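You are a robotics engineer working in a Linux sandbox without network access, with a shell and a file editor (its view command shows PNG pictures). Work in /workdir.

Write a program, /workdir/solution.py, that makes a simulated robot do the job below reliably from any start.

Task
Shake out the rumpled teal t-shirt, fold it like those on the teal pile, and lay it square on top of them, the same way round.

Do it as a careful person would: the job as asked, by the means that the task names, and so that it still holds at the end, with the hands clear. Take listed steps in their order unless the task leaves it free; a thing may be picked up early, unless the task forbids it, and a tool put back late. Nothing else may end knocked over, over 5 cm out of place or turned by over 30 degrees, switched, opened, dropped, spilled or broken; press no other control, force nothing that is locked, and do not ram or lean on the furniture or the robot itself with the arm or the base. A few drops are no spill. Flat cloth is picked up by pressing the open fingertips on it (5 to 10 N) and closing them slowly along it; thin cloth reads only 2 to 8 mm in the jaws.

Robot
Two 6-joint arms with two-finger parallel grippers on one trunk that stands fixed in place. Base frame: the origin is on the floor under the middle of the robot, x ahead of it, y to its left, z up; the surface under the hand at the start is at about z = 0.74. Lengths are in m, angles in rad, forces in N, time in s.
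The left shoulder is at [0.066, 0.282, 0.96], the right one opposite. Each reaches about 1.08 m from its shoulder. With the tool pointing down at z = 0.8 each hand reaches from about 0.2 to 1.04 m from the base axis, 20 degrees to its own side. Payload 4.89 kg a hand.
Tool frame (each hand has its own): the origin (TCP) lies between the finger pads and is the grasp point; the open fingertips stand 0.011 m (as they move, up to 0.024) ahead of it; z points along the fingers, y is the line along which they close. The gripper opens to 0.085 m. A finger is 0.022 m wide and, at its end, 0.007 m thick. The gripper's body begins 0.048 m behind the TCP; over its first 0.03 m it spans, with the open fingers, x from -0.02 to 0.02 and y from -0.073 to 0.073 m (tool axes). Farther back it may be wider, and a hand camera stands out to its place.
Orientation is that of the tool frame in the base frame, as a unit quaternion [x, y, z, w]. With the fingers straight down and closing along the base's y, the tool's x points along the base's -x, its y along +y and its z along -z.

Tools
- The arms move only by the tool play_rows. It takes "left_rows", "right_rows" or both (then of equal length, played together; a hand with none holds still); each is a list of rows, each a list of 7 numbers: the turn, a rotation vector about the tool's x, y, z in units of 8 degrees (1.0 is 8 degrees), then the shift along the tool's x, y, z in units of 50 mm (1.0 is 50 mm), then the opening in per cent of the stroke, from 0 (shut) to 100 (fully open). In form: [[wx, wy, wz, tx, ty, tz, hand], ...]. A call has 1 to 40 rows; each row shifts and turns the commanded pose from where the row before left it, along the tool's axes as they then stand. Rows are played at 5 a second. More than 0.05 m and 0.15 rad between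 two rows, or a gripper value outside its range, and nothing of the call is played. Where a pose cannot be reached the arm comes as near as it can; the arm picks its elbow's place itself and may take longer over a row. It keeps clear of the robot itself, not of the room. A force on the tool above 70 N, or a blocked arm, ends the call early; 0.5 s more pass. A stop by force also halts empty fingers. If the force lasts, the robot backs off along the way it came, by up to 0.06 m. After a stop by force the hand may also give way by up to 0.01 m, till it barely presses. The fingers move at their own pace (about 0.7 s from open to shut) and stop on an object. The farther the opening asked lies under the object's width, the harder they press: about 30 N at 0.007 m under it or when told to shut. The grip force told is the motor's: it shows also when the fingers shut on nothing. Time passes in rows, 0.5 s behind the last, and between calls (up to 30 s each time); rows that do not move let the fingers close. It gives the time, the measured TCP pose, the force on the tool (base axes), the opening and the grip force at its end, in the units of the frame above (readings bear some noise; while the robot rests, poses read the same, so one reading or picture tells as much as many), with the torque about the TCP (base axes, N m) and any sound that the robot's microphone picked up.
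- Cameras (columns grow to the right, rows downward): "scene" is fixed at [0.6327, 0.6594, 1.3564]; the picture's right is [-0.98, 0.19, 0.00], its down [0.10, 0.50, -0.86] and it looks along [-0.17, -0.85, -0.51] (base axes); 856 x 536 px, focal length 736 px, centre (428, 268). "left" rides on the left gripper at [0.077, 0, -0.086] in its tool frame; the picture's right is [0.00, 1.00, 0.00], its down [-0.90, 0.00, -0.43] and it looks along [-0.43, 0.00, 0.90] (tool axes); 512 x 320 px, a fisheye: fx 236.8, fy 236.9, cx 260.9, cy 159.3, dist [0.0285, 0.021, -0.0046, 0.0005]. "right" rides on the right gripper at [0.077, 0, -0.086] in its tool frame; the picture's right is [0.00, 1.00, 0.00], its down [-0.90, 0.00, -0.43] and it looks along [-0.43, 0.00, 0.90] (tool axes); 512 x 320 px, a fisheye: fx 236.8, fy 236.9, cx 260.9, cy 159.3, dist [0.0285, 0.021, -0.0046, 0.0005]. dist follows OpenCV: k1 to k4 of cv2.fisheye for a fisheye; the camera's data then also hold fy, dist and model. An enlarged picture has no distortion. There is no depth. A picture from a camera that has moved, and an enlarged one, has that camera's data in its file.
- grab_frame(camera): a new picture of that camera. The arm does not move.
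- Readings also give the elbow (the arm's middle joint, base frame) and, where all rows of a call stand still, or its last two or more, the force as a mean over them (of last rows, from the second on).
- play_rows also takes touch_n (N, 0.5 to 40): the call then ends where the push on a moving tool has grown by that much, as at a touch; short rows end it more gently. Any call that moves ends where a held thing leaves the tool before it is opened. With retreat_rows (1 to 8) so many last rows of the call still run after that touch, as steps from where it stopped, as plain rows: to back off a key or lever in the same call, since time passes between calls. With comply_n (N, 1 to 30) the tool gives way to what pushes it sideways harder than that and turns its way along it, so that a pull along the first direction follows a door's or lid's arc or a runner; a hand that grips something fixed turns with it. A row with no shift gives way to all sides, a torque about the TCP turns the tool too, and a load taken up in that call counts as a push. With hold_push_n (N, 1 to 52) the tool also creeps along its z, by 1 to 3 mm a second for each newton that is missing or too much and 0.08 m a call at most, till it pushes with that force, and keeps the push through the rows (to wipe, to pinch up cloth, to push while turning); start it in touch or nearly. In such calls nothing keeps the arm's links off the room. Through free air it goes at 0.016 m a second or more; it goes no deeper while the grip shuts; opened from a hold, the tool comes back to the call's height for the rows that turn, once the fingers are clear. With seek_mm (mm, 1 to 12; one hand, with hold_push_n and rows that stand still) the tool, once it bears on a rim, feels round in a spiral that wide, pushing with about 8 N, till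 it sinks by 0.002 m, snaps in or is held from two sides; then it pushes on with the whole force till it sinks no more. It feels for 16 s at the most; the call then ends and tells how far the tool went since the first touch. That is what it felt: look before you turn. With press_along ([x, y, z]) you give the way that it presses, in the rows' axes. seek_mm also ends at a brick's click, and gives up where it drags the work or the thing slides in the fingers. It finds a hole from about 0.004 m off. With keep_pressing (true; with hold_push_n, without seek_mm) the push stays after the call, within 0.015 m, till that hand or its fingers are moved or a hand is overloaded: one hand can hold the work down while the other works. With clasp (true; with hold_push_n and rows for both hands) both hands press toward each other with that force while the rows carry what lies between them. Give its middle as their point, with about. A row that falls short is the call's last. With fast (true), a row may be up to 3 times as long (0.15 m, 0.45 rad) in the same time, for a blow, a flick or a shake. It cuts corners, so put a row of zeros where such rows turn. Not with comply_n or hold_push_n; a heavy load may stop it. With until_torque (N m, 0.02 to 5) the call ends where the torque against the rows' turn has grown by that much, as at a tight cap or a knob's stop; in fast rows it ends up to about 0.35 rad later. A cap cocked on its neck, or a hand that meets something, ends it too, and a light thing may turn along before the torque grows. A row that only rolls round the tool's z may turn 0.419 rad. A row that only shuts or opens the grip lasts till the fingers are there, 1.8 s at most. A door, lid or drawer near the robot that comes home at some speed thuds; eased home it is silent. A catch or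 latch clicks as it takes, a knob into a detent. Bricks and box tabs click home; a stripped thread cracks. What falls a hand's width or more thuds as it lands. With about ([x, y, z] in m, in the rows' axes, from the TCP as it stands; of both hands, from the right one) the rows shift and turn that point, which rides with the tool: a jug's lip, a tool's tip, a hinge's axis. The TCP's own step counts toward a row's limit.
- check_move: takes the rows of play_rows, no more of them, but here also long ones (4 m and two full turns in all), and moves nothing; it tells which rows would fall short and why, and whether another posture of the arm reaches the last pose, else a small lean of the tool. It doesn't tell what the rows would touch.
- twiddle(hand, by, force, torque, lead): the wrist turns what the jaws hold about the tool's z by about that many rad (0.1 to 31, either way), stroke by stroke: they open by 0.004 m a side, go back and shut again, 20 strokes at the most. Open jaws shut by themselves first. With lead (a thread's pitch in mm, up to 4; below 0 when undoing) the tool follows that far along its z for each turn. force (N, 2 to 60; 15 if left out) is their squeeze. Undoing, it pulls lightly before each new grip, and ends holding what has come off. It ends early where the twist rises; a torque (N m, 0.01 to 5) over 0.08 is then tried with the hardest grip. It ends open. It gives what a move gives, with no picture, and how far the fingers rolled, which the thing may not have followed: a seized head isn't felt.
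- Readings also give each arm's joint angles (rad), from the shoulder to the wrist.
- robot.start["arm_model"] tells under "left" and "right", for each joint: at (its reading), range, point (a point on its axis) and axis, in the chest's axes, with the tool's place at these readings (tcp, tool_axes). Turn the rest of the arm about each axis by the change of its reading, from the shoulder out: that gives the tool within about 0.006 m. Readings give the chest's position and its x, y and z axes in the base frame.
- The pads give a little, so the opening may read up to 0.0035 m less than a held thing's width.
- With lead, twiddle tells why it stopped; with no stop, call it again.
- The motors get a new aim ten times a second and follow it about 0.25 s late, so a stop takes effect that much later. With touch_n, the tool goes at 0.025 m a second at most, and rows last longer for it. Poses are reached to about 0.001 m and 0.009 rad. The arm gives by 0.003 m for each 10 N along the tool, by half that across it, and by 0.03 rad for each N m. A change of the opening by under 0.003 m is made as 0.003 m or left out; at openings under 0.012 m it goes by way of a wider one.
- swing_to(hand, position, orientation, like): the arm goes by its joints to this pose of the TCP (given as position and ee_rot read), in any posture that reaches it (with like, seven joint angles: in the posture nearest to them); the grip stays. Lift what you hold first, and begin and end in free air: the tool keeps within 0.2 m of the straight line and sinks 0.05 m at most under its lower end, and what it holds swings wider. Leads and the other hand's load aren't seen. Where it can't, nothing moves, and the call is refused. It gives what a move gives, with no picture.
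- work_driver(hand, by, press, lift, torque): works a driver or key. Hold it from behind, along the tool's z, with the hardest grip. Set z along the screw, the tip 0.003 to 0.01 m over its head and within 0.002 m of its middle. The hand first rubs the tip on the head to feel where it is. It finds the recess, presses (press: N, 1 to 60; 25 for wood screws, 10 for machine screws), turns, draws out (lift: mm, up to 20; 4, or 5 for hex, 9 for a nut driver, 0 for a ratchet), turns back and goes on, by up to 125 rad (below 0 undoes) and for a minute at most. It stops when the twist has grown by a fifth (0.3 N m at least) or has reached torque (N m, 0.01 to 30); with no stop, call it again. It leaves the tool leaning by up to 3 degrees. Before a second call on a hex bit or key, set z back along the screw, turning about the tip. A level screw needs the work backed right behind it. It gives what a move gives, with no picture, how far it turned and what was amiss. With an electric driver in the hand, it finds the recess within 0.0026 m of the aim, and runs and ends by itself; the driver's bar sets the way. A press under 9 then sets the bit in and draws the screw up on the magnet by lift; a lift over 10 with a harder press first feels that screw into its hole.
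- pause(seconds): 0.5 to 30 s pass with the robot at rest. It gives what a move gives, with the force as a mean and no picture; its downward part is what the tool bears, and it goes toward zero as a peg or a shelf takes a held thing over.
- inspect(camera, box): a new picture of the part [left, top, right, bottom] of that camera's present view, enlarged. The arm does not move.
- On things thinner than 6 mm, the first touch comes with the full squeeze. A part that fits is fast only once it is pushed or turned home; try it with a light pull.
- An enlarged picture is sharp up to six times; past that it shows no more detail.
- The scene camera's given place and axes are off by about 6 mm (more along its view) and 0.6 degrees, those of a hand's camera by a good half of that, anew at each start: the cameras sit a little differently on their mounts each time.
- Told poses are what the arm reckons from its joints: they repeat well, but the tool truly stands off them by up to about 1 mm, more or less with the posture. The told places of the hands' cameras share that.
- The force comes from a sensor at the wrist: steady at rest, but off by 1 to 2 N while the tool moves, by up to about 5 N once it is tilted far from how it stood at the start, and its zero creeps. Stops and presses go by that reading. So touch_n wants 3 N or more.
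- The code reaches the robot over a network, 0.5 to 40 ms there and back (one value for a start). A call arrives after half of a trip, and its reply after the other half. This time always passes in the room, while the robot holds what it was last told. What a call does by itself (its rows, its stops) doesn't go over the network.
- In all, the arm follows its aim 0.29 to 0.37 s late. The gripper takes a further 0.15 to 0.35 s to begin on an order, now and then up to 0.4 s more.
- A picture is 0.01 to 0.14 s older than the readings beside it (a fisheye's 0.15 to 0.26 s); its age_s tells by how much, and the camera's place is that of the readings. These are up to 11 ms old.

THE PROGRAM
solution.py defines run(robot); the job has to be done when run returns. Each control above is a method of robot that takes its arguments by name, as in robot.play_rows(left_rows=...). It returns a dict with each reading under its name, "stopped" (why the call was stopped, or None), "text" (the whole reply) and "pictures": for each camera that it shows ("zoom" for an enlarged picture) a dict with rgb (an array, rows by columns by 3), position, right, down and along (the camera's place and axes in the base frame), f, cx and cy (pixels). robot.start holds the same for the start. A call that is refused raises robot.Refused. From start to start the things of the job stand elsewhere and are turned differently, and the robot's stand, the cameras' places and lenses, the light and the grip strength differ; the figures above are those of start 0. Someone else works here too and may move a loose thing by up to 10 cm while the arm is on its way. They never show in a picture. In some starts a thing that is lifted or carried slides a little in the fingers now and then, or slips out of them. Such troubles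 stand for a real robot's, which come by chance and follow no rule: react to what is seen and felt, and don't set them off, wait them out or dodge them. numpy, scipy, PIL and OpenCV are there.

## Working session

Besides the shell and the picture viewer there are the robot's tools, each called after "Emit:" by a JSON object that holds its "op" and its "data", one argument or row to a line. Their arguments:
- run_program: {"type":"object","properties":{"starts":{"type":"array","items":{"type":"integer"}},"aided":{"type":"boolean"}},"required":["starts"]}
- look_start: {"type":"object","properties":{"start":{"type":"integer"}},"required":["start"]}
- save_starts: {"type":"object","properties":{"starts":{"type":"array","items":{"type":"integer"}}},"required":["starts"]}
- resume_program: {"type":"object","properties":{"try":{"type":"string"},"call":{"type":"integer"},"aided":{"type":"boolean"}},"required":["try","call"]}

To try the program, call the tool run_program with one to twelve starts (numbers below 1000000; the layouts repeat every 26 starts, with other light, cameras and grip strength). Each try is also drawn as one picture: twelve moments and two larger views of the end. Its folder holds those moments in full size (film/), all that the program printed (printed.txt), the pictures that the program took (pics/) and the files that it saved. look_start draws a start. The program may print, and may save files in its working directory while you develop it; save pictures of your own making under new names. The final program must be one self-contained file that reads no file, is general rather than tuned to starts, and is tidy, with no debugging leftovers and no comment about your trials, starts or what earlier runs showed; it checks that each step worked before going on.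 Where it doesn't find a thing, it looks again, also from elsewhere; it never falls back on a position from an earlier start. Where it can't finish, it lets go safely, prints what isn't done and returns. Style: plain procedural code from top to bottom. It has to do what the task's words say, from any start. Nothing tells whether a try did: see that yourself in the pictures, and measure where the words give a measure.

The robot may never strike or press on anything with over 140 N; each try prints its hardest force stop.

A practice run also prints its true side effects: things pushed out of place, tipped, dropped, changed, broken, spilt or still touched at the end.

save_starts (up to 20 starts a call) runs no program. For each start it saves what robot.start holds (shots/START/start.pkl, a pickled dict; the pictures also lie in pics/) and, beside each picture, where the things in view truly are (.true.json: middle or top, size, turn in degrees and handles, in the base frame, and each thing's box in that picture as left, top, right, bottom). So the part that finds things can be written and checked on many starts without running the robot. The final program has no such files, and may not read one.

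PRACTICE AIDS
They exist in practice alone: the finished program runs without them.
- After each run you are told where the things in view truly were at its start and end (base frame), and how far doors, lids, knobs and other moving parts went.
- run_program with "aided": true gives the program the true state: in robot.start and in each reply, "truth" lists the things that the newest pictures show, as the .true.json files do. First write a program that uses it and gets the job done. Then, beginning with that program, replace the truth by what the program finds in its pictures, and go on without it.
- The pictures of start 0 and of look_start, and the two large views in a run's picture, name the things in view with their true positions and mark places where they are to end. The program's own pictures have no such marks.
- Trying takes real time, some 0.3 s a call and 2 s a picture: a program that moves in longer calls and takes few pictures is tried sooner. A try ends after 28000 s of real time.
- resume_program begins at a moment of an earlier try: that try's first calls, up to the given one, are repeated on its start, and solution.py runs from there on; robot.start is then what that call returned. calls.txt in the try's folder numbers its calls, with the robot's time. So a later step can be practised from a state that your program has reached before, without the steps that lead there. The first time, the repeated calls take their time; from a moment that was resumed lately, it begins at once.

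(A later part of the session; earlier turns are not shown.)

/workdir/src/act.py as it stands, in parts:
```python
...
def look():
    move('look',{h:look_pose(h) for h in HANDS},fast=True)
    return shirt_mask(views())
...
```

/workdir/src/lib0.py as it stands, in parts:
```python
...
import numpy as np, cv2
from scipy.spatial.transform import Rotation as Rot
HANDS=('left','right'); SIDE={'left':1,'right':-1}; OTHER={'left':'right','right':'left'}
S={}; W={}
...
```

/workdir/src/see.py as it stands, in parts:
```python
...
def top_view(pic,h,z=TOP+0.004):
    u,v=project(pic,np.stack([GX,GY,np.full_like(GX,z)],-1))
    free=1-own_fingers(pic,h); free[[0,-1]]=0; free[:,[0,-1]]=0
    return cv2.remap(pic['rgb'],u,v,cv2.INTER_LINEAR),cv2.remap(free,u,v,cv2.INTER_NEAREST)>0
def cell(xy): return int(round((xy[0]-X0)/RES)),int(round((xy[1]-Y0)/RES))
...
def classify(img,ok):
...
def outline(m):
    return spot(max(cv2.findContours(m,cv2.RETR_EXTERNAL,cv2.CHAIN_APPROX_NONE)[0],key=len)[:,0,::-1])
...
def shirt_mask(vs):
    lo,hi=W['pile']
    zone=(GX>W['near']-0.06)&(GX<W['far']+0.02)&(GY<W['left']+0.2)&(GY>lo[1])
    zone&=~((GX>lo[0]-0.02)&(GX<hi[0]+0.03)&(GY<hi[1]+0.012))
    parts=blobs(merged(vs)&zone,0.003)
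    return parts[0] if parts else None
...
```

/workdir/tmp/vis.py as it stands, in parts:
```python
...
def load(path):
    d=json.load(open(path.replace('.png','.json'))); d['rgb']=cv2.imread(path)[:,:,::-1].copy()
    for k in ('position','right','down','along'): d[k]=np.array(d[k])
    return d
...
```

View /workdir/tmp/m1.png

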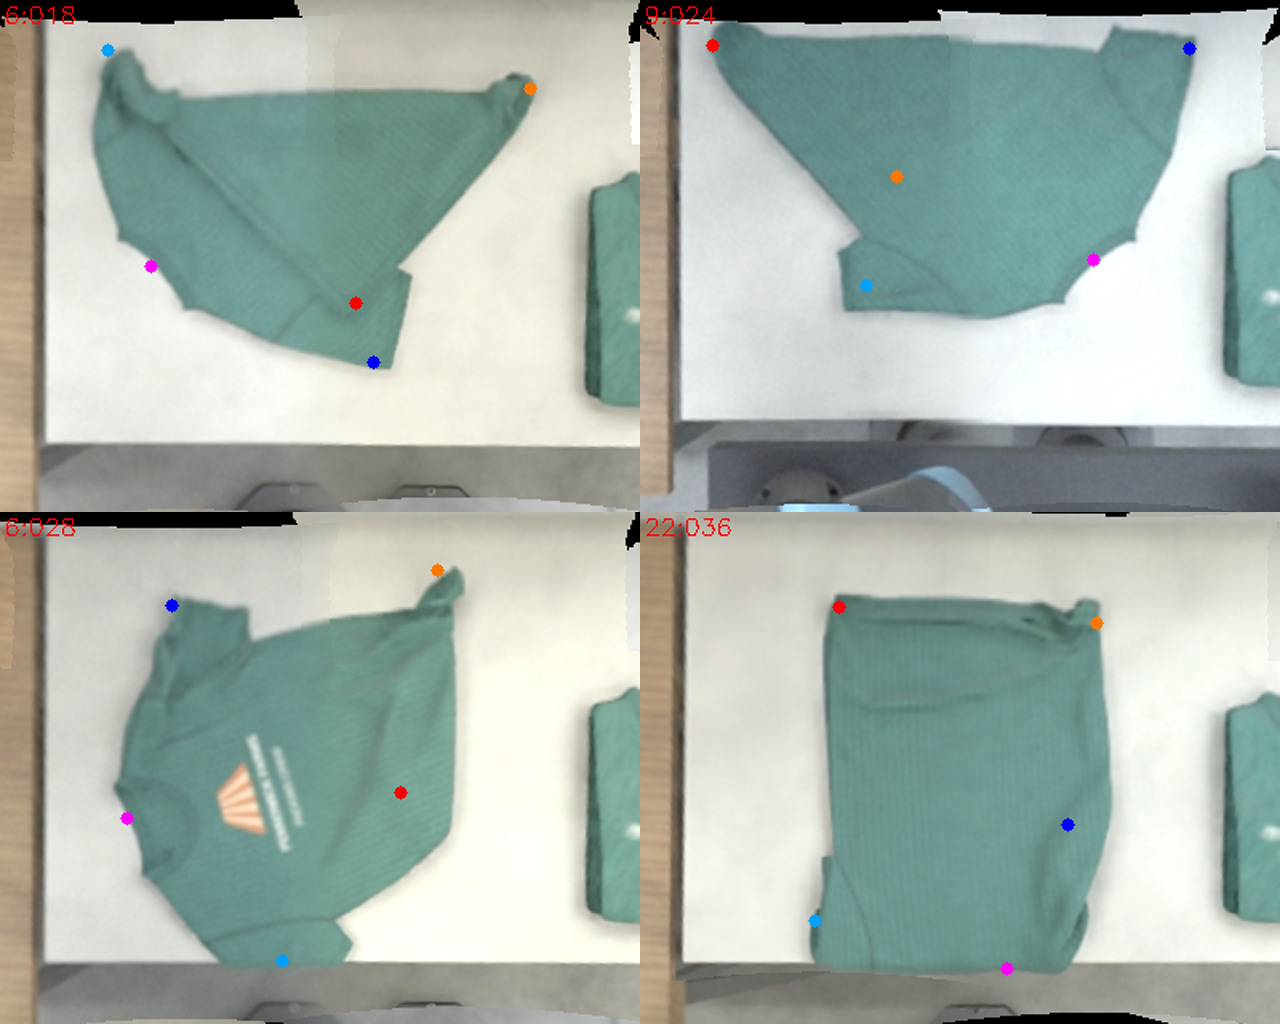

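```bash
cd /workdir; cat > src/fit.py <<'E'
LONG=0.66; BODY=0.228; HALF=0.143; DEEP=0.372
HORN,SHOULDER,CUFF_TOP,CUFF_LOW,ARMPIT,HEM=(0.075,0),(0.212,0.062),(0.365,0.161),(0.282,0.286),(BODY,0.26),(BODY,LONG)
def pattern(folded=()):
    halves=[]
    for s in (1,-1):
        side=[(HALF,0.031),(HALF,LONG)] if s in folded else [SHOULDER,CUFF_TOP,CUFF_LOW,ARMPIT,HEM]
        halves.append(np.array([(0.02,0.02),(0.05,0.012),HORN]+side)*[s,1])
    return np.vstack([halves[0],halves[1][::-1]])
def resample(poly,step):
    poly=np.vstack([poly,poly[:1]]); s=np.r_[0,np.cumsum(np.linalg.norm(np.diff(poly,axis=0),axis=1))]
    t=np.arange(0,s[-1]-step/2,step); p=np.stack([np.interp(t,s,poly[:,k]) for k in (0,1)],1)
    d=np.roll(p,-1,0)-np.roll(p,1,0)
    if np.sum(p[:,0]*d[:,1]-p[:,1]*d[:,0])<0: d=-d
    return p,np.stack([d[:,1],-d[:,0]],1)/np.linalg.norm(d,axis=1)[:,None]
def turn(a): return np.array([[np.cos(a),-np.sin(a)],[np.sin(a),np.cos(a)]])
def place(f,uv): return np.asarray(uv,float)@turn(f[2]).T+f[:2]
def local(f,xy): return (np.asarray(xy,float)-f[:2])@turn(f[2])
def rim(m):
    p,n=resample(gaussian_filter1d(outline(m),2,axis=0,mode='wrap'),0.005)
    keep=p[:,0]>W['near']+0.008
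    return p[keep]+0.5*RES*n[keep],n[keep]
def fit(m,shape):
    p,n=rim(m); q,k=resample(shape,0.01); tree=cKDTree(np.c_[p,0.02*n])
    weight=np.where((q[:,1]<0.1)&(np.abs(q[:,0])<0.16),2.0,1.0)
    ps,ns=p[::2],n[::2]; guesses=[]
    for a in np.radians(np.arange(0,360,4)):
        i,j=np.nonzero(k@turn(a).T@ns.T>0.93)
        c=np.int32((ps[j]-(q[i]-[0,0.3])@turn(a).T+[0.5,1.6])/0.012)
        votes=cv2.GaussianBlur(np.bincount(c[:,0]*270+c[:,1],weight[i],200*270).reshape(200,270),(3,3),0)
        b=np.unravel_index(votes.argmax(),votes.shape)
        guesses.append((votes[b],np.r_[(np.array(b)+0.5)*0.012-[0.5,1.6]-turn(a)@[0,0.3],a]))
    best=None
    for _,f in sorted(guesses,key=lambda g:-g[0])[:14]:
        for reach in (0.025,0.02,0.014,0.01,0.01):
            w=place(f,q); d,j=tree.query(np.c_[w,0.02*k@turn(f[2]).T]); g=weight*np.exp(-(d/reach)**2)
            r=w-w.mean(0); A=np.c_[n[j],r[:,0]*n[j,1]-r[:,1]*n[j,0]]
            e=np.linalg.solve(A.T@(A*g[:,None])+np.diag([0.1,0.1,0.01]),A.T@(g*((p[j]-w)*n[j]).sum(1)))
            f=np.r_[turn(e[2])@(f[:2]-w.mean(0))+w.mean(0)+e[:2],f[2]+e[2]]
        d,_=tree.query(np.c_[place(f,q),0.02*k@turn(f[2]).T]); hit=np.exp(-(d/0.014)**2)
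        if best is None or weight@hit>best[0]: best=(weight@hit,f,hit)
    return best[1],q,best[2]
def share(q,hit,u0,u1,v0,v1):
    k=(q[:,0]>min(u0,u1))&(q[:,0]<max(u0,u1))&(q[:,1]>v0)&(q[:,1]<v1)
    return float(hit[k].mean())
def print_seen(vs,m):
    return max(float((v[3]&(m>0)&(v[2][...,0]>1.3*v[2][...,2])&(v[2][...,0]>0.55)).sum()) for v in vs)*RES**2
E
sed -i 's/^from scipy.spatial.transform import Rotation as Rot/from scipy.spatial.transform import Rotation as Rot\nfrom scipy.spatial import cKDTree\nfrom scipy.ndimage import gaussian_filter1d/' src/lib0.py
cat > tmp/t2.py <<'E'
import pickle,sys,glob
for n in ('lib0','see','fit'): exec(open(f'src/{n}.py').read())
ts=[]
for fn in sorted(glob.glob('runs/007*/*look.pkl')):
    d=pickle.load(open(fn,'rb'))
    if d['T']['lies_open']<0.4 or 'start13/034' in fn: continue
    S['r']=d['r']; W.clear(); W.update(d['W']); vs=[]
    for h,p in d['pics'].items():
        img,ok=top_view(p,h); vs.append((*classify(img,ok),ok))
    m=shirt_mask(vs); t=time.time(); f,q,hit=fit(m,pattern()); t=time.time()-t
    print(fn[9:-9],round(t,2),'tot',round(hit.mean(),2),'neck',round(share(q,hit,-.16,.16,-1,.1),2),[(round(share(q,hit,s*.1,s*.26,-1,.12),2),round(share(q,hit,s*.2,s*.25,.3,.65),2),round(share(q,hit,s*.02,s*.22,.65,1),2)) for s in(1,-1)],'print',round(print_seen(vs,m),4))
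    im=img.copy(); cv2.drawContours(im,cv2.findContours(m,0,1)[0],-1,(0,0,255),1)
    for w,g in zip(place(f,q),hit): cv2.circle(im,cell(w)[::-1],1,(255,int(255*g),0),-1)
    i0,j0=cell((W['near']-0.1,W['mid']-0.5)); ts.append(cv2.resize(im[i0:i0+320,j0:j0+400][::-1,::-1],(320,256),interpolation=cv2.INTER_AREA))
ts+=[ts[0]*0]*(-len(ts)%4)
cv2.imwrite('tmp/m1.png',np.vstack([np.hstack(ts[i:i+4]) for i in range(0,len(ts),4)])[:,:,::-1])
E
python3 tmp/t2.py
```

```text
start13/024 0.06 tot 0.32 neck 0.62 [(0.02, 0.0, 0.0), (0.97, 0.73, 0.06)] print 0.0
start17/018 0.06 tot 0.29 neck 0.74 [(0.74, 0.6, 0.01), (0.59, 0.0, 0.0)] print 0.0
start17/028 0.06 tot 0.18 neck 0.71 [(0.82, 0.0, 0.0), (0.58, 0.01, 0.0)] print 0.0038
start22/026 0.07 tot 0.28 neck 0.0 [(0.48, 0.73, 0.42), (0.0, 0.05, 0.76)] print 0.0
start22/036 0.06 tot 0.31 neck 0.0 [(0.0, 0.42, 0.7), (0.0, 0.66, 0.96)] print 0.0
start3/024 0.06 tot 0.25 neck 0.56 [(0.95, 0.67, 0.0), (0.57, 0.0, 0.0)] print 0.0
start3/034 0.06 tot 0.21 neck 0.45 [(0.0, 0.0, 0.0), (0.65, 0.1, 0.0)] print 0.0034
start6/018 0.06 tot 0.36 neck 0.8 [(0.95, 0.44, 0.0), (0.82, 0.0, 0.0)] print 0.0
start6/028 0.06 tot 0.3 neck 0.7 [(0.6, 0.0, 0.0), (0.62, 0.55, 0.0)] print 0.0044
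start9/024 0.07 tot 0.43 neck 0.79 [(0.95, 0.0, 0.0), (0.32, 0.94, 0.18)] print 0.0
start9/034 0.06 tot 0.35 neck 0.04 [(0.0, 0.0, 0.05), (0.63, 0.72, 0.83)] print 0.0033
```

View /workdir/tmp/m1.png

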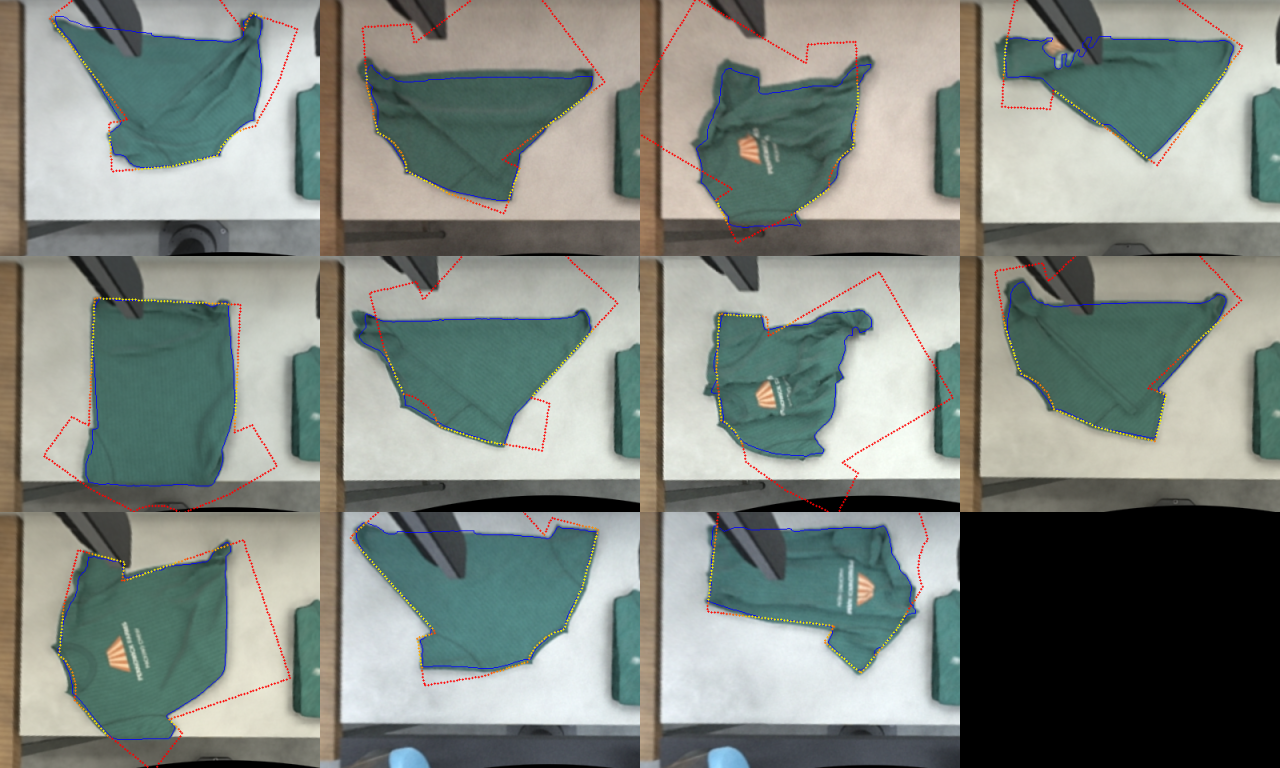

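```bash
cd /workdir && ls && ls src tmp runs && cat src/lib0.py src/see.py
```

```text
pics
runs
shots
solution.py
src
start0
tmp
runs:
003_start6
004_start6
005_start10
005_start12
005_start14
005_start6
006_start1
006_start10
006_start13
006_start14
006_start17
006_start19
006_start20
006_start22
006_start25
006_start3
006_start6
006_start9
007_start13
007_start17
007_start22
007_start3
007_start6
007_start9

src:
act.py
e1.py
e2.py
e3.py
fit.py
lib0.py
see.py

tmp:
m1.png
mont.py
sheet.py
t1.py
t2.py
vis.py
import time, pickle
import numpy as np, cv2
from scipy.spatial.transform import Rotation as Rot
from scipy.spatial import cKDTree
from scipy.ndimage import gaussian_filter1d
HANDS=('left','right'); SIDE={'left':1,'right':-1}; OTHER={'left':'right','right':'left'}
S={}; W={}
def say(*a):
    with open('log.txt','a') as f: print(*a,file=f)
def dump(name,**d):
    pickle.dump(dict(d,r={k:v for k,v in S['r'].items() if k not in('pictures','arm_model')},T=S.get('T'),W=dict(W)),open(f"{S['n']:03d}_{name}.pkl",'wb'))
def log(r,label):
    S['n']=S.get('n',0)+1
    o=f"{S['n']:3d} {label} t={r['clock']} R{time.time()-S['t0']:.0f}"+(f" STOP {r['stopped'][:90]}" if r['stopped'] else '')
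    for h in HANDS: o+=f" | {h[0]} {np.round(r[h+'_position'],3).tolist()} F{r[h+'_wrist_force']} w{r[h+'_width']} g{r[h+'_grasp_force']}"
    say(o)
    for t in (r.get('truth') or []):
        if 'neck' in t: S['T']=t; say('      T',t['own_corners'],t['neck'],t['lies_open'])
    known=('clock','left_','right_','chest','left joints','right joints','stopped in')
    for l in r['text'].split('\n'):
        if not l.startswith(known): say('      >',l[:300])
def begin(robot):
    S['t0']=time.time(); S['robot']=robot; S['r']=robot.start; S['n']=-1
    S['grip']={h:(100 if robot.start[h+'_width']>0.02 else 0) for h in HANDS}
    log(robot.start,'start')
def pose(h):
    return np.array(S['r'][h+'_position']),Rot.from_quat(S['r'][h+'_ee_rot'])
def aim(az=0,tilt=0,yaw=0):
    a=np.radians(az)
    return Rot.from_rotvec(np.radians(tilt)*np.array([np.sin(a),-np.cos(a),0]))*Rot.from_euler('z',yaw,degrees=True)*Rot.from_quat([0,1,0,0])
def stretch(h,p,R):
    z=R.apply([0,0,1]); w=np.array(p)-0.242*z-[0.06,0.42*SIDE[h],0.96]
    r=np.hypot(w[0],w[1]); phi=np.arctan2(w[1],w[0])+SIDE[h]*np.arcsin(min(1,0.134/r))
    n=np.array([-np.sin(phi),np.cos(phi),0]); a=np.cross(z,n); s=np.linalg.norm(a); w=w-0.1*a/s
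    return float(np.hypot(w[0]*np.cos(phi)+w[1]*np.sin(phi),w[2])),float(s)
def move(label,*legs,**kw):
    cur={h:pose(h) for h in HANDS}; used=[h for h in HANDS if any(h in l for l in legs)]
    rows={h:[] for h in used}; k=2.9 if kw.get('fast') else 0.97
    for leg in legs:
        n=leg.get('n',1); tg={}
        for h in used:
            p,R,g=leg.get(h,(None,None,None))
            tg[h]=(cur[h][0] if p is None else np.array(p,float),cur[h][1] if R is None else R,S['grip'][h] if g is None else g)
            n=max(n,int(np.ceil(np.linalg.norm(tg[h][0]-cur[h][0])/min(leg.get('step',1),0.05*k))),int(np.ceil((cur[h][1].inv()*tg[h][1]).magnitude()/(0.15*k))))
        for h in used:
            (p0,R0),(p,R,g)=cur[h],tg[h]; rv=(R0.inv()*R).as_rotvec(); g0=S['grip'][h]
            for i in range(n):
                Ri=R0*Rot.from_rotvec(rv*i/n)
                gi=g0+(g-g0)*(i+1)/n if leg.get('ramp') else g
                rows[h].append([float(a) for a in (*(rv/n/np.radians(8)),*(Ri.inv().apply((p-p0)/n)/0.05),gi)])
            cur[h]=(p,R); S['grip'][h]=g
    for i in range(0,len(rows[used[0]]),40):
        r=S['r']=S['robot'].play_rows(**{h+'_rows':rows[h][i:i+40] for h in used},**kw); log(r,label+f"[{len(rows[used[0]][i:i+40])}]")
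        if r['stopped']: break
    return r
def snap(cam):
    r=S['robot'].grab_frame(camera=cam); S['n']+=1
    for t in (r.get('truth') or []):
        if 'neck' in t: S['T']=t
    return r['pictures'][cam]
def wait(s):
    S['r']=S['robot'].pause(seconds=s); log(S['r'],'pause')
def ext(w): return 0.024-(0.057-np.sqrt(0.057**2-(w/2-0.006)**2))
TOP=0.74; RES=0.0025; X0,X1,Y0,Y1=0.0,1.3,-1.1,0.95
GX,GY=np.meshgrid(np.arange(X0,X1,RES),np.arange(Y0,Y1,RES),indexing='ij')
def project(pic,P):
    d=np.asarray(P,np.float32)-np.float32(pic['position'])
    x,y,z=(d@np.float32(pic[k]) for k in ('right','down','along'))
    if pic.get('model')=='fisheye':
        r=np.hypot(x,y)+1e-9; t=np.arctan2(r,z); k=np.float32(pic['dist']); q=t*t
        s=t*(1+q*(k[0]+q*(k[1]+q*(k[2]+q*k[3]))))/r
        s=np.where(t<1.12,s,1e4)
    else:
        s=1/np.maximum(z,1e-4)
    return np.float32(pic['cx']+pic['f']*s*x),np.float32(pic['cy']+pic.get('fy',pic['f'])*s*y)
def own_fingers(pic,h):
    p,R=pose(h); w=S['r'][h+'_width']/2; m=np.zeros(pic['rgb'].shape[:2],np.uint8)
    boxes=[((-.024,.024),(-.078,.078),(-.085,-.043))]
    for s in (-1,1):
        boxes+=[((-.014,.014),(s*(w-.003),s*(w+.012)),(-.03,ext(2*w)+.003)),((-.018,.018),(s*(w-.006),s*(w+.03)),(-.05,ext(2*w)-.034))]
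    for b in boxes:
        g=np.stack(np.meshgrid(*[np.linspace(*a,4) for a in b]),-1).reshape(-1,3)
        uv=np.stack(project(pic,p+R.apply(g)),-1); uv=uv[np.abs(uv).max(1)<5000]
        if len(uv)>2: cv2.fillConvexPoly(m,cv2.convexHull(np.int32(uv)),1)
    return m
def top_view(pic,h,z=TOP+0.004):
    u,v=project(pic,np.stack([GX,GY,np.full_like(GX,z)],-1))
    free=1-own_fingers(pic,h); free[[0,-1]]=0; free[:,[0,-1]]=0
    return cv2.remap(pic['rgb'],u,v,cv2.INTER_LINEAR),cv2.remap(free,u,v,cv2.INTER_NEAREST)>0
def cell(xy): return int(round((xy[0]-X0)/RES)),int(round((xy[1]-Y0)/RES))
def spot(ij): return np.asarray(ij,float)*RES+[X0,Y0]
def unit(v): return np.asarray(v,float)/(np.linalg.norm(v)+1e-12)
def disc(r): return cv2.getStructuringElement(cv2.MORPH_ELLIPSE,(2*int(round(r/RES))+1,)*2)
def classify(img,ok):
    f=cv2.blur(img,(3,3)).astype(np.float32)+3
    zone=ok&(GX>0.5)&(GX<0.85)&(np.abs(GY-W.get('mid',0))<0.45)
    v=f[zone] if zone.sum()>500 else f[ok]
    b=v.min(1); white=np.median(v[b>=np.percentile(b,80)],0)
    r,g,b=np.moveaxis(f/white,-1,0)
    green=(g-r)/(g+r)
    teal=ok&(green>0.11)&(b<1.12*g)
    bare=ok&~teal&(r+g+b>1.3)
    return teal,bare,np.stack([r,g,b],-1)
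def views(hands=HANDS):
    out=[]; pics={}
    for h in hands:
        pics[h]=snap(h); img,ok=top_view(pics[h],h); out.append((*classify(img,ok),ok))
    dump('look',pics=pics)
    return out
def blobs(m,least):
    m=cv2.morphologyEx(np.uint8(m),cv2.MORPH_OPEN,np.ones((3,3),np.uint8))
    cs,_=cv2.findContours(cv2.morphologyEx(m,cv2.MORPH_CLOSE,disc(0.005)),cv2.RETR_EXTERNAL,cv2.CHAIN_APPROX_NONE)
    return [cv2.drawContours(np.zeros_like(m),[c],0,1,-1) for c in sorted(cs,key=cv2.contourArea,reverse=True) if cv2.contourArea(c)*RES**2>least]
def merged(vs):
    return np.any([v[0] for v in vs],0)&~np.any([v[1] for v in vs],0)
def outline(m):
    return spot(max(cv2.findContours(m,cv2.RETR_EXTERNAL,cv2.CHAIN_APPROX_NONE)[0],key=len)[:,0,::-1])
def step_at(profile,lo,hi):
    p=np.nan_to_num(np.convolve(profile,[1,1,1,1,0,-1,-1,-1,-1],'same'))
    return lo+int(np.argmax(p[lo:hi]))
def survey(vs):
    parts=blobs(merged(vs),0.015)
    printed=np.any([v[3]&(v[2][...,0]>1.35*v[2][...,2])&(v[2][...,0]>0.6) for v in vs],0)
    pile=max(parts,key=lambda m:(printed&(m>0)).sum())
    o=outline(pile); lo,hi=o.min(0),o.max(0)
    W['pile']=(lo,hi)
    rgb=np.ma.mean(np.ma.array([v[2] for v in vs],mask=[np.repeat((~v[3]|v[0])[...,None],3,-1) for v in vs]),0)
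    (i0,j0),(i1,j1)=cell(lo),cell((hi[0],hi[1]+0.7))
    W['near']=spot((step_at(np.ma.median(rgb[:,j0:j1,1],1).filled(np.nan),max(5,i0-56),i0),0))[0]
    W['left']=spot((0,step_at(-np.ma.median(rgb[i0:i1,:,2],0).filled(np.nan),j1-40,min(j1+160,GX.shape[1]-5))))[1]
    W['right']=hi[1]; W['mid']=(W['left']+W['right'])/2; W['far']=W['near']+0.7
def shirt_mask(vs):
    lo,hi=W['pile']
    zone=(GX>W['near']-0.06)&(GX<W['far']+0.02)&(GY<W['left']+0.2)&(GY>lo[1])
    zone&=~((GX>lo[0]-0.02)&(GX<hi[0]+0.03)&(GY<hi[1]+0.012))
    parts=blobs(merged(vs)&zone,0.003)
    return parts[0] if parts else None
def inward(m,p,r=0.05):
    q=spot(np.argwhere(m)); q=q[np.linalg.norm(q-p,axis=1)<r]
    return unit(q.mean(0)-p)
```

```bash
cd /workdir && cat src/act.py src/fit.py src/e3.py && cat tmp/sheet.py tmp/t2.py
```

```text
def at(xy,z): return np.array([xy[0],xy[1],z])
def bearing(h,xy): return np.degrees(np.arctan2(xy[1]-0.42*SIDE[h],xy[0]-0.06))
def fits(h,p,R,most=0.80):
    d,s=stretch(h,p,R); return 0.2<d<most and s>0.35
def pinch_pose(h,xy,d,give=60):
    y0=(np.degrees(np.arctan2(d[1],d[0]))-bearing(h,xy))%180-90+bearing(h,xy)
    tries=sorted((abs(e)+0.8*abs(t)+0.1*abs(y0+e+f-bearing(h,xy)),y0+e+f,t) for e in range(-give,give+1,10) for t in range(-40,41,5) for f in (-180,0,180) if abs(y0+e+f-bearing(h,xy))<115 and t<=35)
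    for _,yaw,t in tries:
        R=aim(yaw,t,yaw)
        if fits(h,at(xy,TOP+0.02),R) and fits(h,at(xy,TOP+0.09),R,0.812): return R
def air_pose(h,p,yaw=0,least=0):
    b=bearing(h,p)
    for t in list(range(least,101,5))+list(range(-5,-41,-5)):
        R=aim(b,t,yaw)
        if fits(h,p,R,0.79): return R
def held(h): return S['r'][h+'_width']>0.0012 and S['grip'][h]==0
def pinch(spots,wide=70,depth=0.012):
    xy={h:p+depth*d for h,(p,d) in spots.items()}; R={h:pinch_pose(h,xy[h],spots[h][1]) for h in spots}
    say('pinch',{h:(np.round(xy[h],3),np.round(R[h].as_euler('zyx',degrees=True))) for h in xy})
    def leg(g,lift,w,**kw):
        o={}
        for h in xy:
            z=R[h].apply([0,0,1]); o[h]=(at(xy[h],TOP+lift+0.011*np.hypot(z[0],z[1])*0.6)-z*ext(0.085*w/100),R[h],g)
        return dict(o,**kw)
    move('above',leg(wide,0.07,wide),fast=True)
    move('pinch',leg(wide,0.012,wide,n=2),leg(wide,0.0005,wide,n=2),leg(wide*0.75,0.0002,wide),leg(wide*0.5,0.0005,wide*0.9),leg(wide*0.25,0.0005,wide*0.7),leg(0,0.0005,wide*0.45),leg(0,0.001,0,n=2))
    return all(held(h) for h in xy)
def look_pose(h,y=None,x=None):
    p=np.array([x or min(W['near']+0.2,0.6),W['mid']+0.22*SIDE[h] if y is None else y,1.32])
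    for t in range(-10,40,2):
        R=aim(0,t); c=p+R.apply([0.077,0,-0.086])
        if fits(h,p,R) and c[0]+(c[2]-TOP)*np.tan(np.radians(t-11))>W['near']-0.09: break
    return p,R,100
def look():
    move('look',{h:look_pose(h) for h in HANDS},fast=True)
    return shirt_mask(views())
def let_go(hands):
    move('open',{h:(pose(h)[0]+[0,0,0.002],None,75) for h in hands},{h:(pose(h)[0]+[0,0,0.006],None,75) for h in hands}|{'n':3},{h:(pose(h)[0]+[0,0,0.08],None,100) for h in hands}|{'n':2})
def hang_and_trail(h,drop=False):
    o=OTHER[h]; s=SIDE[h]; x=max(W['near']+0.17,0.5); y=W['mid']-0.2*s
    while air_pose(h,(x,y,1.58),least=60) is None: y+=0.02*s
    R=air_pose(h,(x,y,1.58),yaw=bearing(h,(x,y)),least=60); top=np.array([x,y,1.58]); p=pose(h)[0]
    away=np.array([0.45,W['mid']-0.55*s,1.15])
    if drop:
        move('lift',{h:(at(p,1.12),None,0)},{o:(None,None,100),h:(at(p,1.2),None,0),'n':3},fast=True)
    move('hang',{h:(at(pose(h)[0],max(1.0,pose(h)[0][2])),None,0),o:(away,aim(),100)},{h:(top,R,0)},
         *[{h:(top+[0,0,d],None,0)} for d in (-0.12,-0.12,0,0,0)],fast=True)
    dump('hang')
    end=np.array([x,y+0.58*s,1.03]); b=bearing(h,end)
    move('trail',{h:(end,aim(b-20*s,40,b),0),o:(away,aim(),100),'step':0.085},{o:look_pose(o,y-0.1*s)},fast=True)
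    while True:
        m=shirt_mask(views([o])); c=outline(m); end=pose(h)[0]
        tip=c[np.argmin(c[:,1]*s)]; run=np.linalg.norm(tip-end[:2])
        if run>0.36 or end[2]<0.9: break
        move('lower',{h:(end+[0,0.13*s,-0.14],None,0)})
    size=run+0.65*(end[2]-TOP); say('tip',tip,'run',run,'size',size)
    return tip,inward(m,tip),size
def spread(span,drop,way=1):
    x0=max(W['near']+0.02,0.36); z=TOP+drop+0.05
    def leg(x,z,least=0,**kw):
        o={}
        for h in HANDS:
            p=np.array([x,W['mid']+SIDE[h]*span/2,z]); o[h]=(p,air_pose(h,p,least=least),0)
        return dict(o,**kw)
    x1=min(x0+drop+0.06,W['far']-0.08,0.98)
    move('raise',{h:(at(pose(h)[0],max(pose(h)[0][2],0.95)),None,0) for h in HANDS},leg(x0+0.1,z,30),fast=True)
    move('shake',*[leg(x0+0.1+dx,z+dz,30) for dx,dz in ((0.12,0.03),(0.12,0.03),(0,0),(0,0),(0.12,0.03),(0.12,0.03),(0,0),(-0.1,0),(-0.1,0),(-0.1,0))],fast=True)
    snap('scene'); dump('hung')
    move('lay',leg(x1-0.05,TOP+0.08,step=0.07),leg(x1,TOP+0.035,n=2),fast=True)
    ends={h:pose(h)[0][:2] for h in HANDS}; dump('laid')
    let_go(HANDS)
    return ends
LONG=0.66; BODY=0.228; HALF=0.143; DEEP=0.372
HORN,SHOULDER,CUFF_TOP,CUFF_LOW,ARMPIT,HEM=(0.075,0),(0.212,0.062),(0.365,0.161),(0.282,0.286),(BODY,0.26),(BODY,LONG)
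def pattern(folded=()):
    halves=[]
    for s in (1,-1):
        side=[(HALF,0.031),(HALF,LONG)] if s in folded else [SHOULDER,CUFF_TOP,CUFF_LOW,ARMPIT,HEM]
        halves.append(np.array([(0.02,0.02),(0.05,0.012),HORN]+side)*[s,1])
    return np.vstack([halves[0],halves[1][::-1]])
def resample(poly,step):
    poly=np.vstack([poly,poly[:1]]); s=np.r_[0,np.cumsum(np.linalg.norm(np.diff(poly,axis=0),axis=1))]
    t=np.arange(0,s[-1]-step/2,step); p=np.stack([np.interp(t,s,poly[:,k]) for k in (0,1)],1)
    d=np.roll(p,-1,0)-np.roll(p,1,0)
    if np.sum(p[:,0]*d[:,1]-p[:,1]*d[:,0])<0: d=-d
    return p,np.stack([d[:,1],-d[:,0]],1)/np.linalg.norm(d,axis=1)[:,None]
def turn(a): return np.array([[np.cos(a),-np.sin(a)],[np.sin(a),np.cos(a)]])
def place(f,uv): return np.asarray(uv,float)@turn(f[2]).T+f[:2]
def local(f,xy): return (np.asarray(xy,float)-f[:2])@turn(f[2])
def rim(m):
    p,n=resample(gaussian_filter1d(outline(m),2,axis=0,mode='wrap'),0.005)
    keep=p[:,0]>W['near']+0.008
    return p[keep]+0.5*RES*n[keep],n[keep]
def fit(m,shape):
    p,n=rim(m); q,k=resample(shape,0.01); tree=cKDTree(np.c_[p,0.02*n])
    weight=np.where((q[:,1]<0.1)&(np.abs(q[:,0])<0.16),2.0,1.0)
    ps,ns=p[::2],n[::2]; guesses=[]
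    for a in np.radians(np.arange(0,360,4)):
        i,j=np.nonzero(k@turn(a).T@ns.T>0.93)
        c=np.int32((ps[j]-(q[i]-[0,0.3])@turn(a).T+[0.5,1.6])/0.012)
        votes=cv2.GaussianBlur(np.bincount(c[:,0]*270+c[:,1],weight[i],200*270).reshape(200,270),(3,3),0)
        b=np.unravel_index(votes.argmax(),votes.shape)
        guesses.append((votes[b],np.r_[(np.array(b)+0.5)*0.012-[0.5,1.6]-turn(a)@[0,0.3],a]))
    best=None
    for _,f in sorted(guesses,key=lambda g:-g[0])[:14]:
        for reach in (0.025,0.02,0.014,0.01,0.01):
            w=place(f,q); d,j=tree.query(np.c_[w,0.02*k@turn(f[2]).T]); g=weight*np.exp(-(d/reach)**2)
            r=w-w.mean(0); A=np.c_[n[j],r[:,0]*n[j,1]-r[:,1]*n[j,0]]
            e=np.linalg.solve(A.T@(A*g[:,None])+np.diag([0.1,0.1,0.01]),A.T@(g*((p[j]-w)*n[j]).sum(1)))
            f=np.r_[turn(e[2])@(f[:2]-w.mean(0))+w.mean(0)+e[:2],f[2]+e[2]]
        d,_=tree.query(np.c_[place(f,q),0.02*k@turn(f[2]).T]); hit=np.exp(-(d/0.014)**2)
        if best is None or weight@hit>best[0]: best=(weight@hit,f,hit)
    return best[1],q,best[2]
def share(q,hit,u0,u1,v0,v1):
    k=(q[:,0]>min(u0,u1))&(q[:,0]<max(u0,u1))&(q[:,1]>v0)&(q[:,1]<v1)
    return float(hit[k].mean())
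def print_seen(vs,m):
    return max(float((v[3]&(m>0)&(v[2][...,0]>1.3*v[2][...,2])&(v[2][...,0]>0.55)).sum()) for v in vs)*RES**2
def run(robot):
    begin(robot)
    move('survey',{h:([0.5,0.25*SIDE[h],1.3],aim(0,-10),100) for h in HANDS},fast=True)
    vs=views(); survey(vs); say(W)
    m=shirt_mask(vs); c=outline(m); mid=spot(np.argwhere(m).mean(0))
    k=np.argmax(np.linalg.norm(c-mid,axis=1)-0.3*(c[:,0]-mid[0])); h='left' if c[k,1]>W['mid']-0.05 else 'right'
    if not pinch({h:(c[k],inward(m,c[k]))},depth=0.02): return
    for i in range(4):
        tip,d,size=hang_and_trail(h,i>0); h=OTHER[h]
        if not pinch({h:(tip,d)}): say('missed'); return
        if size>0.66: break
    ends=spread(min(size-0.05,0.74),0.48)
    m=look(); c=outline(m); a,b=ends['left'],ends['right']; n=unit([(a-b)[1],-(a-b)[0]])
    far=c[np.argmax(np.abs((c-a)@n))]; h=min(HANDS,key=lambda h:np.linalg.norm(ends[h]-far))
    e=c[np.argmax(c@unit(ends[h]-spot(np.argwhere(m).mean(0))))]
    if not pinch({h:(e,inward(m,e)),OTHER[h]:(far,inward(m,far))}): say('missed'); return
    spread(np.linalg.norm(e-far)-0.03,0.66)
    look()
    for h in HANDS: robot.inspect(camera=h,box=[100,0,420,200])
import pickle,sys,glob,os
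exec(open('src/lib0.py').read()); exec(open('src/see.py').read())
def tile(f,scale=0.8,marks=True):
    d=pickle.load(open(f,'rb')); S['r']=d['r']; w=d['W']
    if 'mid' not in w: return None
    acc=0;n=0
    for h,p in d['pics'].items():
        img,ok=top_view(p,h); c=np.exp(-((GY-p['position'][1])/0.2)**2*0.5)+1e-6; wt=ok*c**3; acc=acc+img*wt[...,None]; n=n+wt
    im=np.uint8(acc/(n[...,None]+1e-30)).copy()
    im=np.uint8(np.clip(255*(im/np.percentile(im[im>0],90)*0.9)**0.75,0,255))
    if d['T'] and marks:
        for k,q in enumerate(d['T']['own_corners']+[d['T']['neck']]):
            cv2.circle(im,cell(q)[::-1],4,[(255,0,0),(255,120,0),(0,0,255),(0,160,255),(255,0,255)][k],-1 if q[2]<0.78 else 1)
    i0,j0=cell((w['near']-0.1,w['mid']-0.5)); im=im[max(i0,0):i0+320,j0:j0+400][::-1,::-1]
    o=np.zeros((320,400,3),np.uint8); o[-im.shape[0]:,-im.shape[1]:]=im
    o=cv2.resize(o,None,fx=scale,fy=scale,interpolation=cv2.INTER_AREA); cv2.putText(o,f.split('/')[-2][9:]+':'+f.split('/')[-1][:3],(2,14),0,0.5,(255,0,0),1)
    return o
if __name__=='__main__':
    run=sys.argv[1]; sl=eval('np.s_['+sys.argv[2]+']'); scale=float(sys.argv[3]); rows=[]
    for d in sorted(glob.glob(f'runs/{run}_start*')):
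        if len(sys.argv)>4 and d.split('start')[1] not in sys.argv[4:]: continue
        rows.append([t for t in (tile(f,scale) for f in sorted(glob.glob(d+'/*_look.pkl'))[sl]) if t is not None])
    n=max(map(len,rows)); z=[t for r in rows for t in r][0]*0
    cv2.imwrite('tmp/m1.png',np.vstack([np.hstack(r+[z]*(n-len(r))) for r in rows])[:,:,::-1])
import pickle,sys,glob
for n in ('lib0','see','fit'): exec(open(f'src/{n}.py').read())
ts=[]
for fn in sorted(glob.glob('runs/007*/*look.pkl')):
    d=pickle.load(open(fn,'rb'))
    if d['T']['lies_open']<0.4 or 'start13/034' in fn: continue
    S['r']=d['r']; W.clear(); W.update(d['W']); vs=[]
    for h,p in d['pics'].items():
        img,ok=top_view(p,h); vs.append((*classify(img,ok),ok))
    m=shirt_mask(vs); t=time.time(); f,q,hit=fit(m,pattern()); t=time.time()-t
    print(fn[9:-9],round(t,2),'tot',round(hit.mean(),2),'neck',round(share(q,hit,-.16,.16,-1,.1),2),[(round(share(q,hit,s*.1,s*.26,-1,.12),2),round(share(q,hit,s*.2,s*.25,.3,.65),2),round(share(q,hit,s*.02,s*.22,.65,1),2)) for s in(1,-1)],'print',round(print_seen(vs,m),4))
    im=img.copy(); cv2.drawContours(im,cv2.findContours(m,0,1)[0],-1,(0,0,255),1)
    for w,g in zip(place(f,q),hit): cv2.circle(im,cell(w)[::-1],1,(255,int(255*g),0),-1)
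    i0,j0=cell((W['near']-0.1,W['mid']-0.5)); ts.append(cv2.resize(im[i0:i0+320,j0:j0+400][::-1,::-1],(320,256),interpolation=cv2.INTER_AREA))
ts+=[ts[0]*0]*(-len(ts)%4)
cv2.imwrite('tmp/m1.png',np.vstack([np.hstack(ts[i:i+4]) for i in range(0,len(ts),4)])[:,:,::-1])
```

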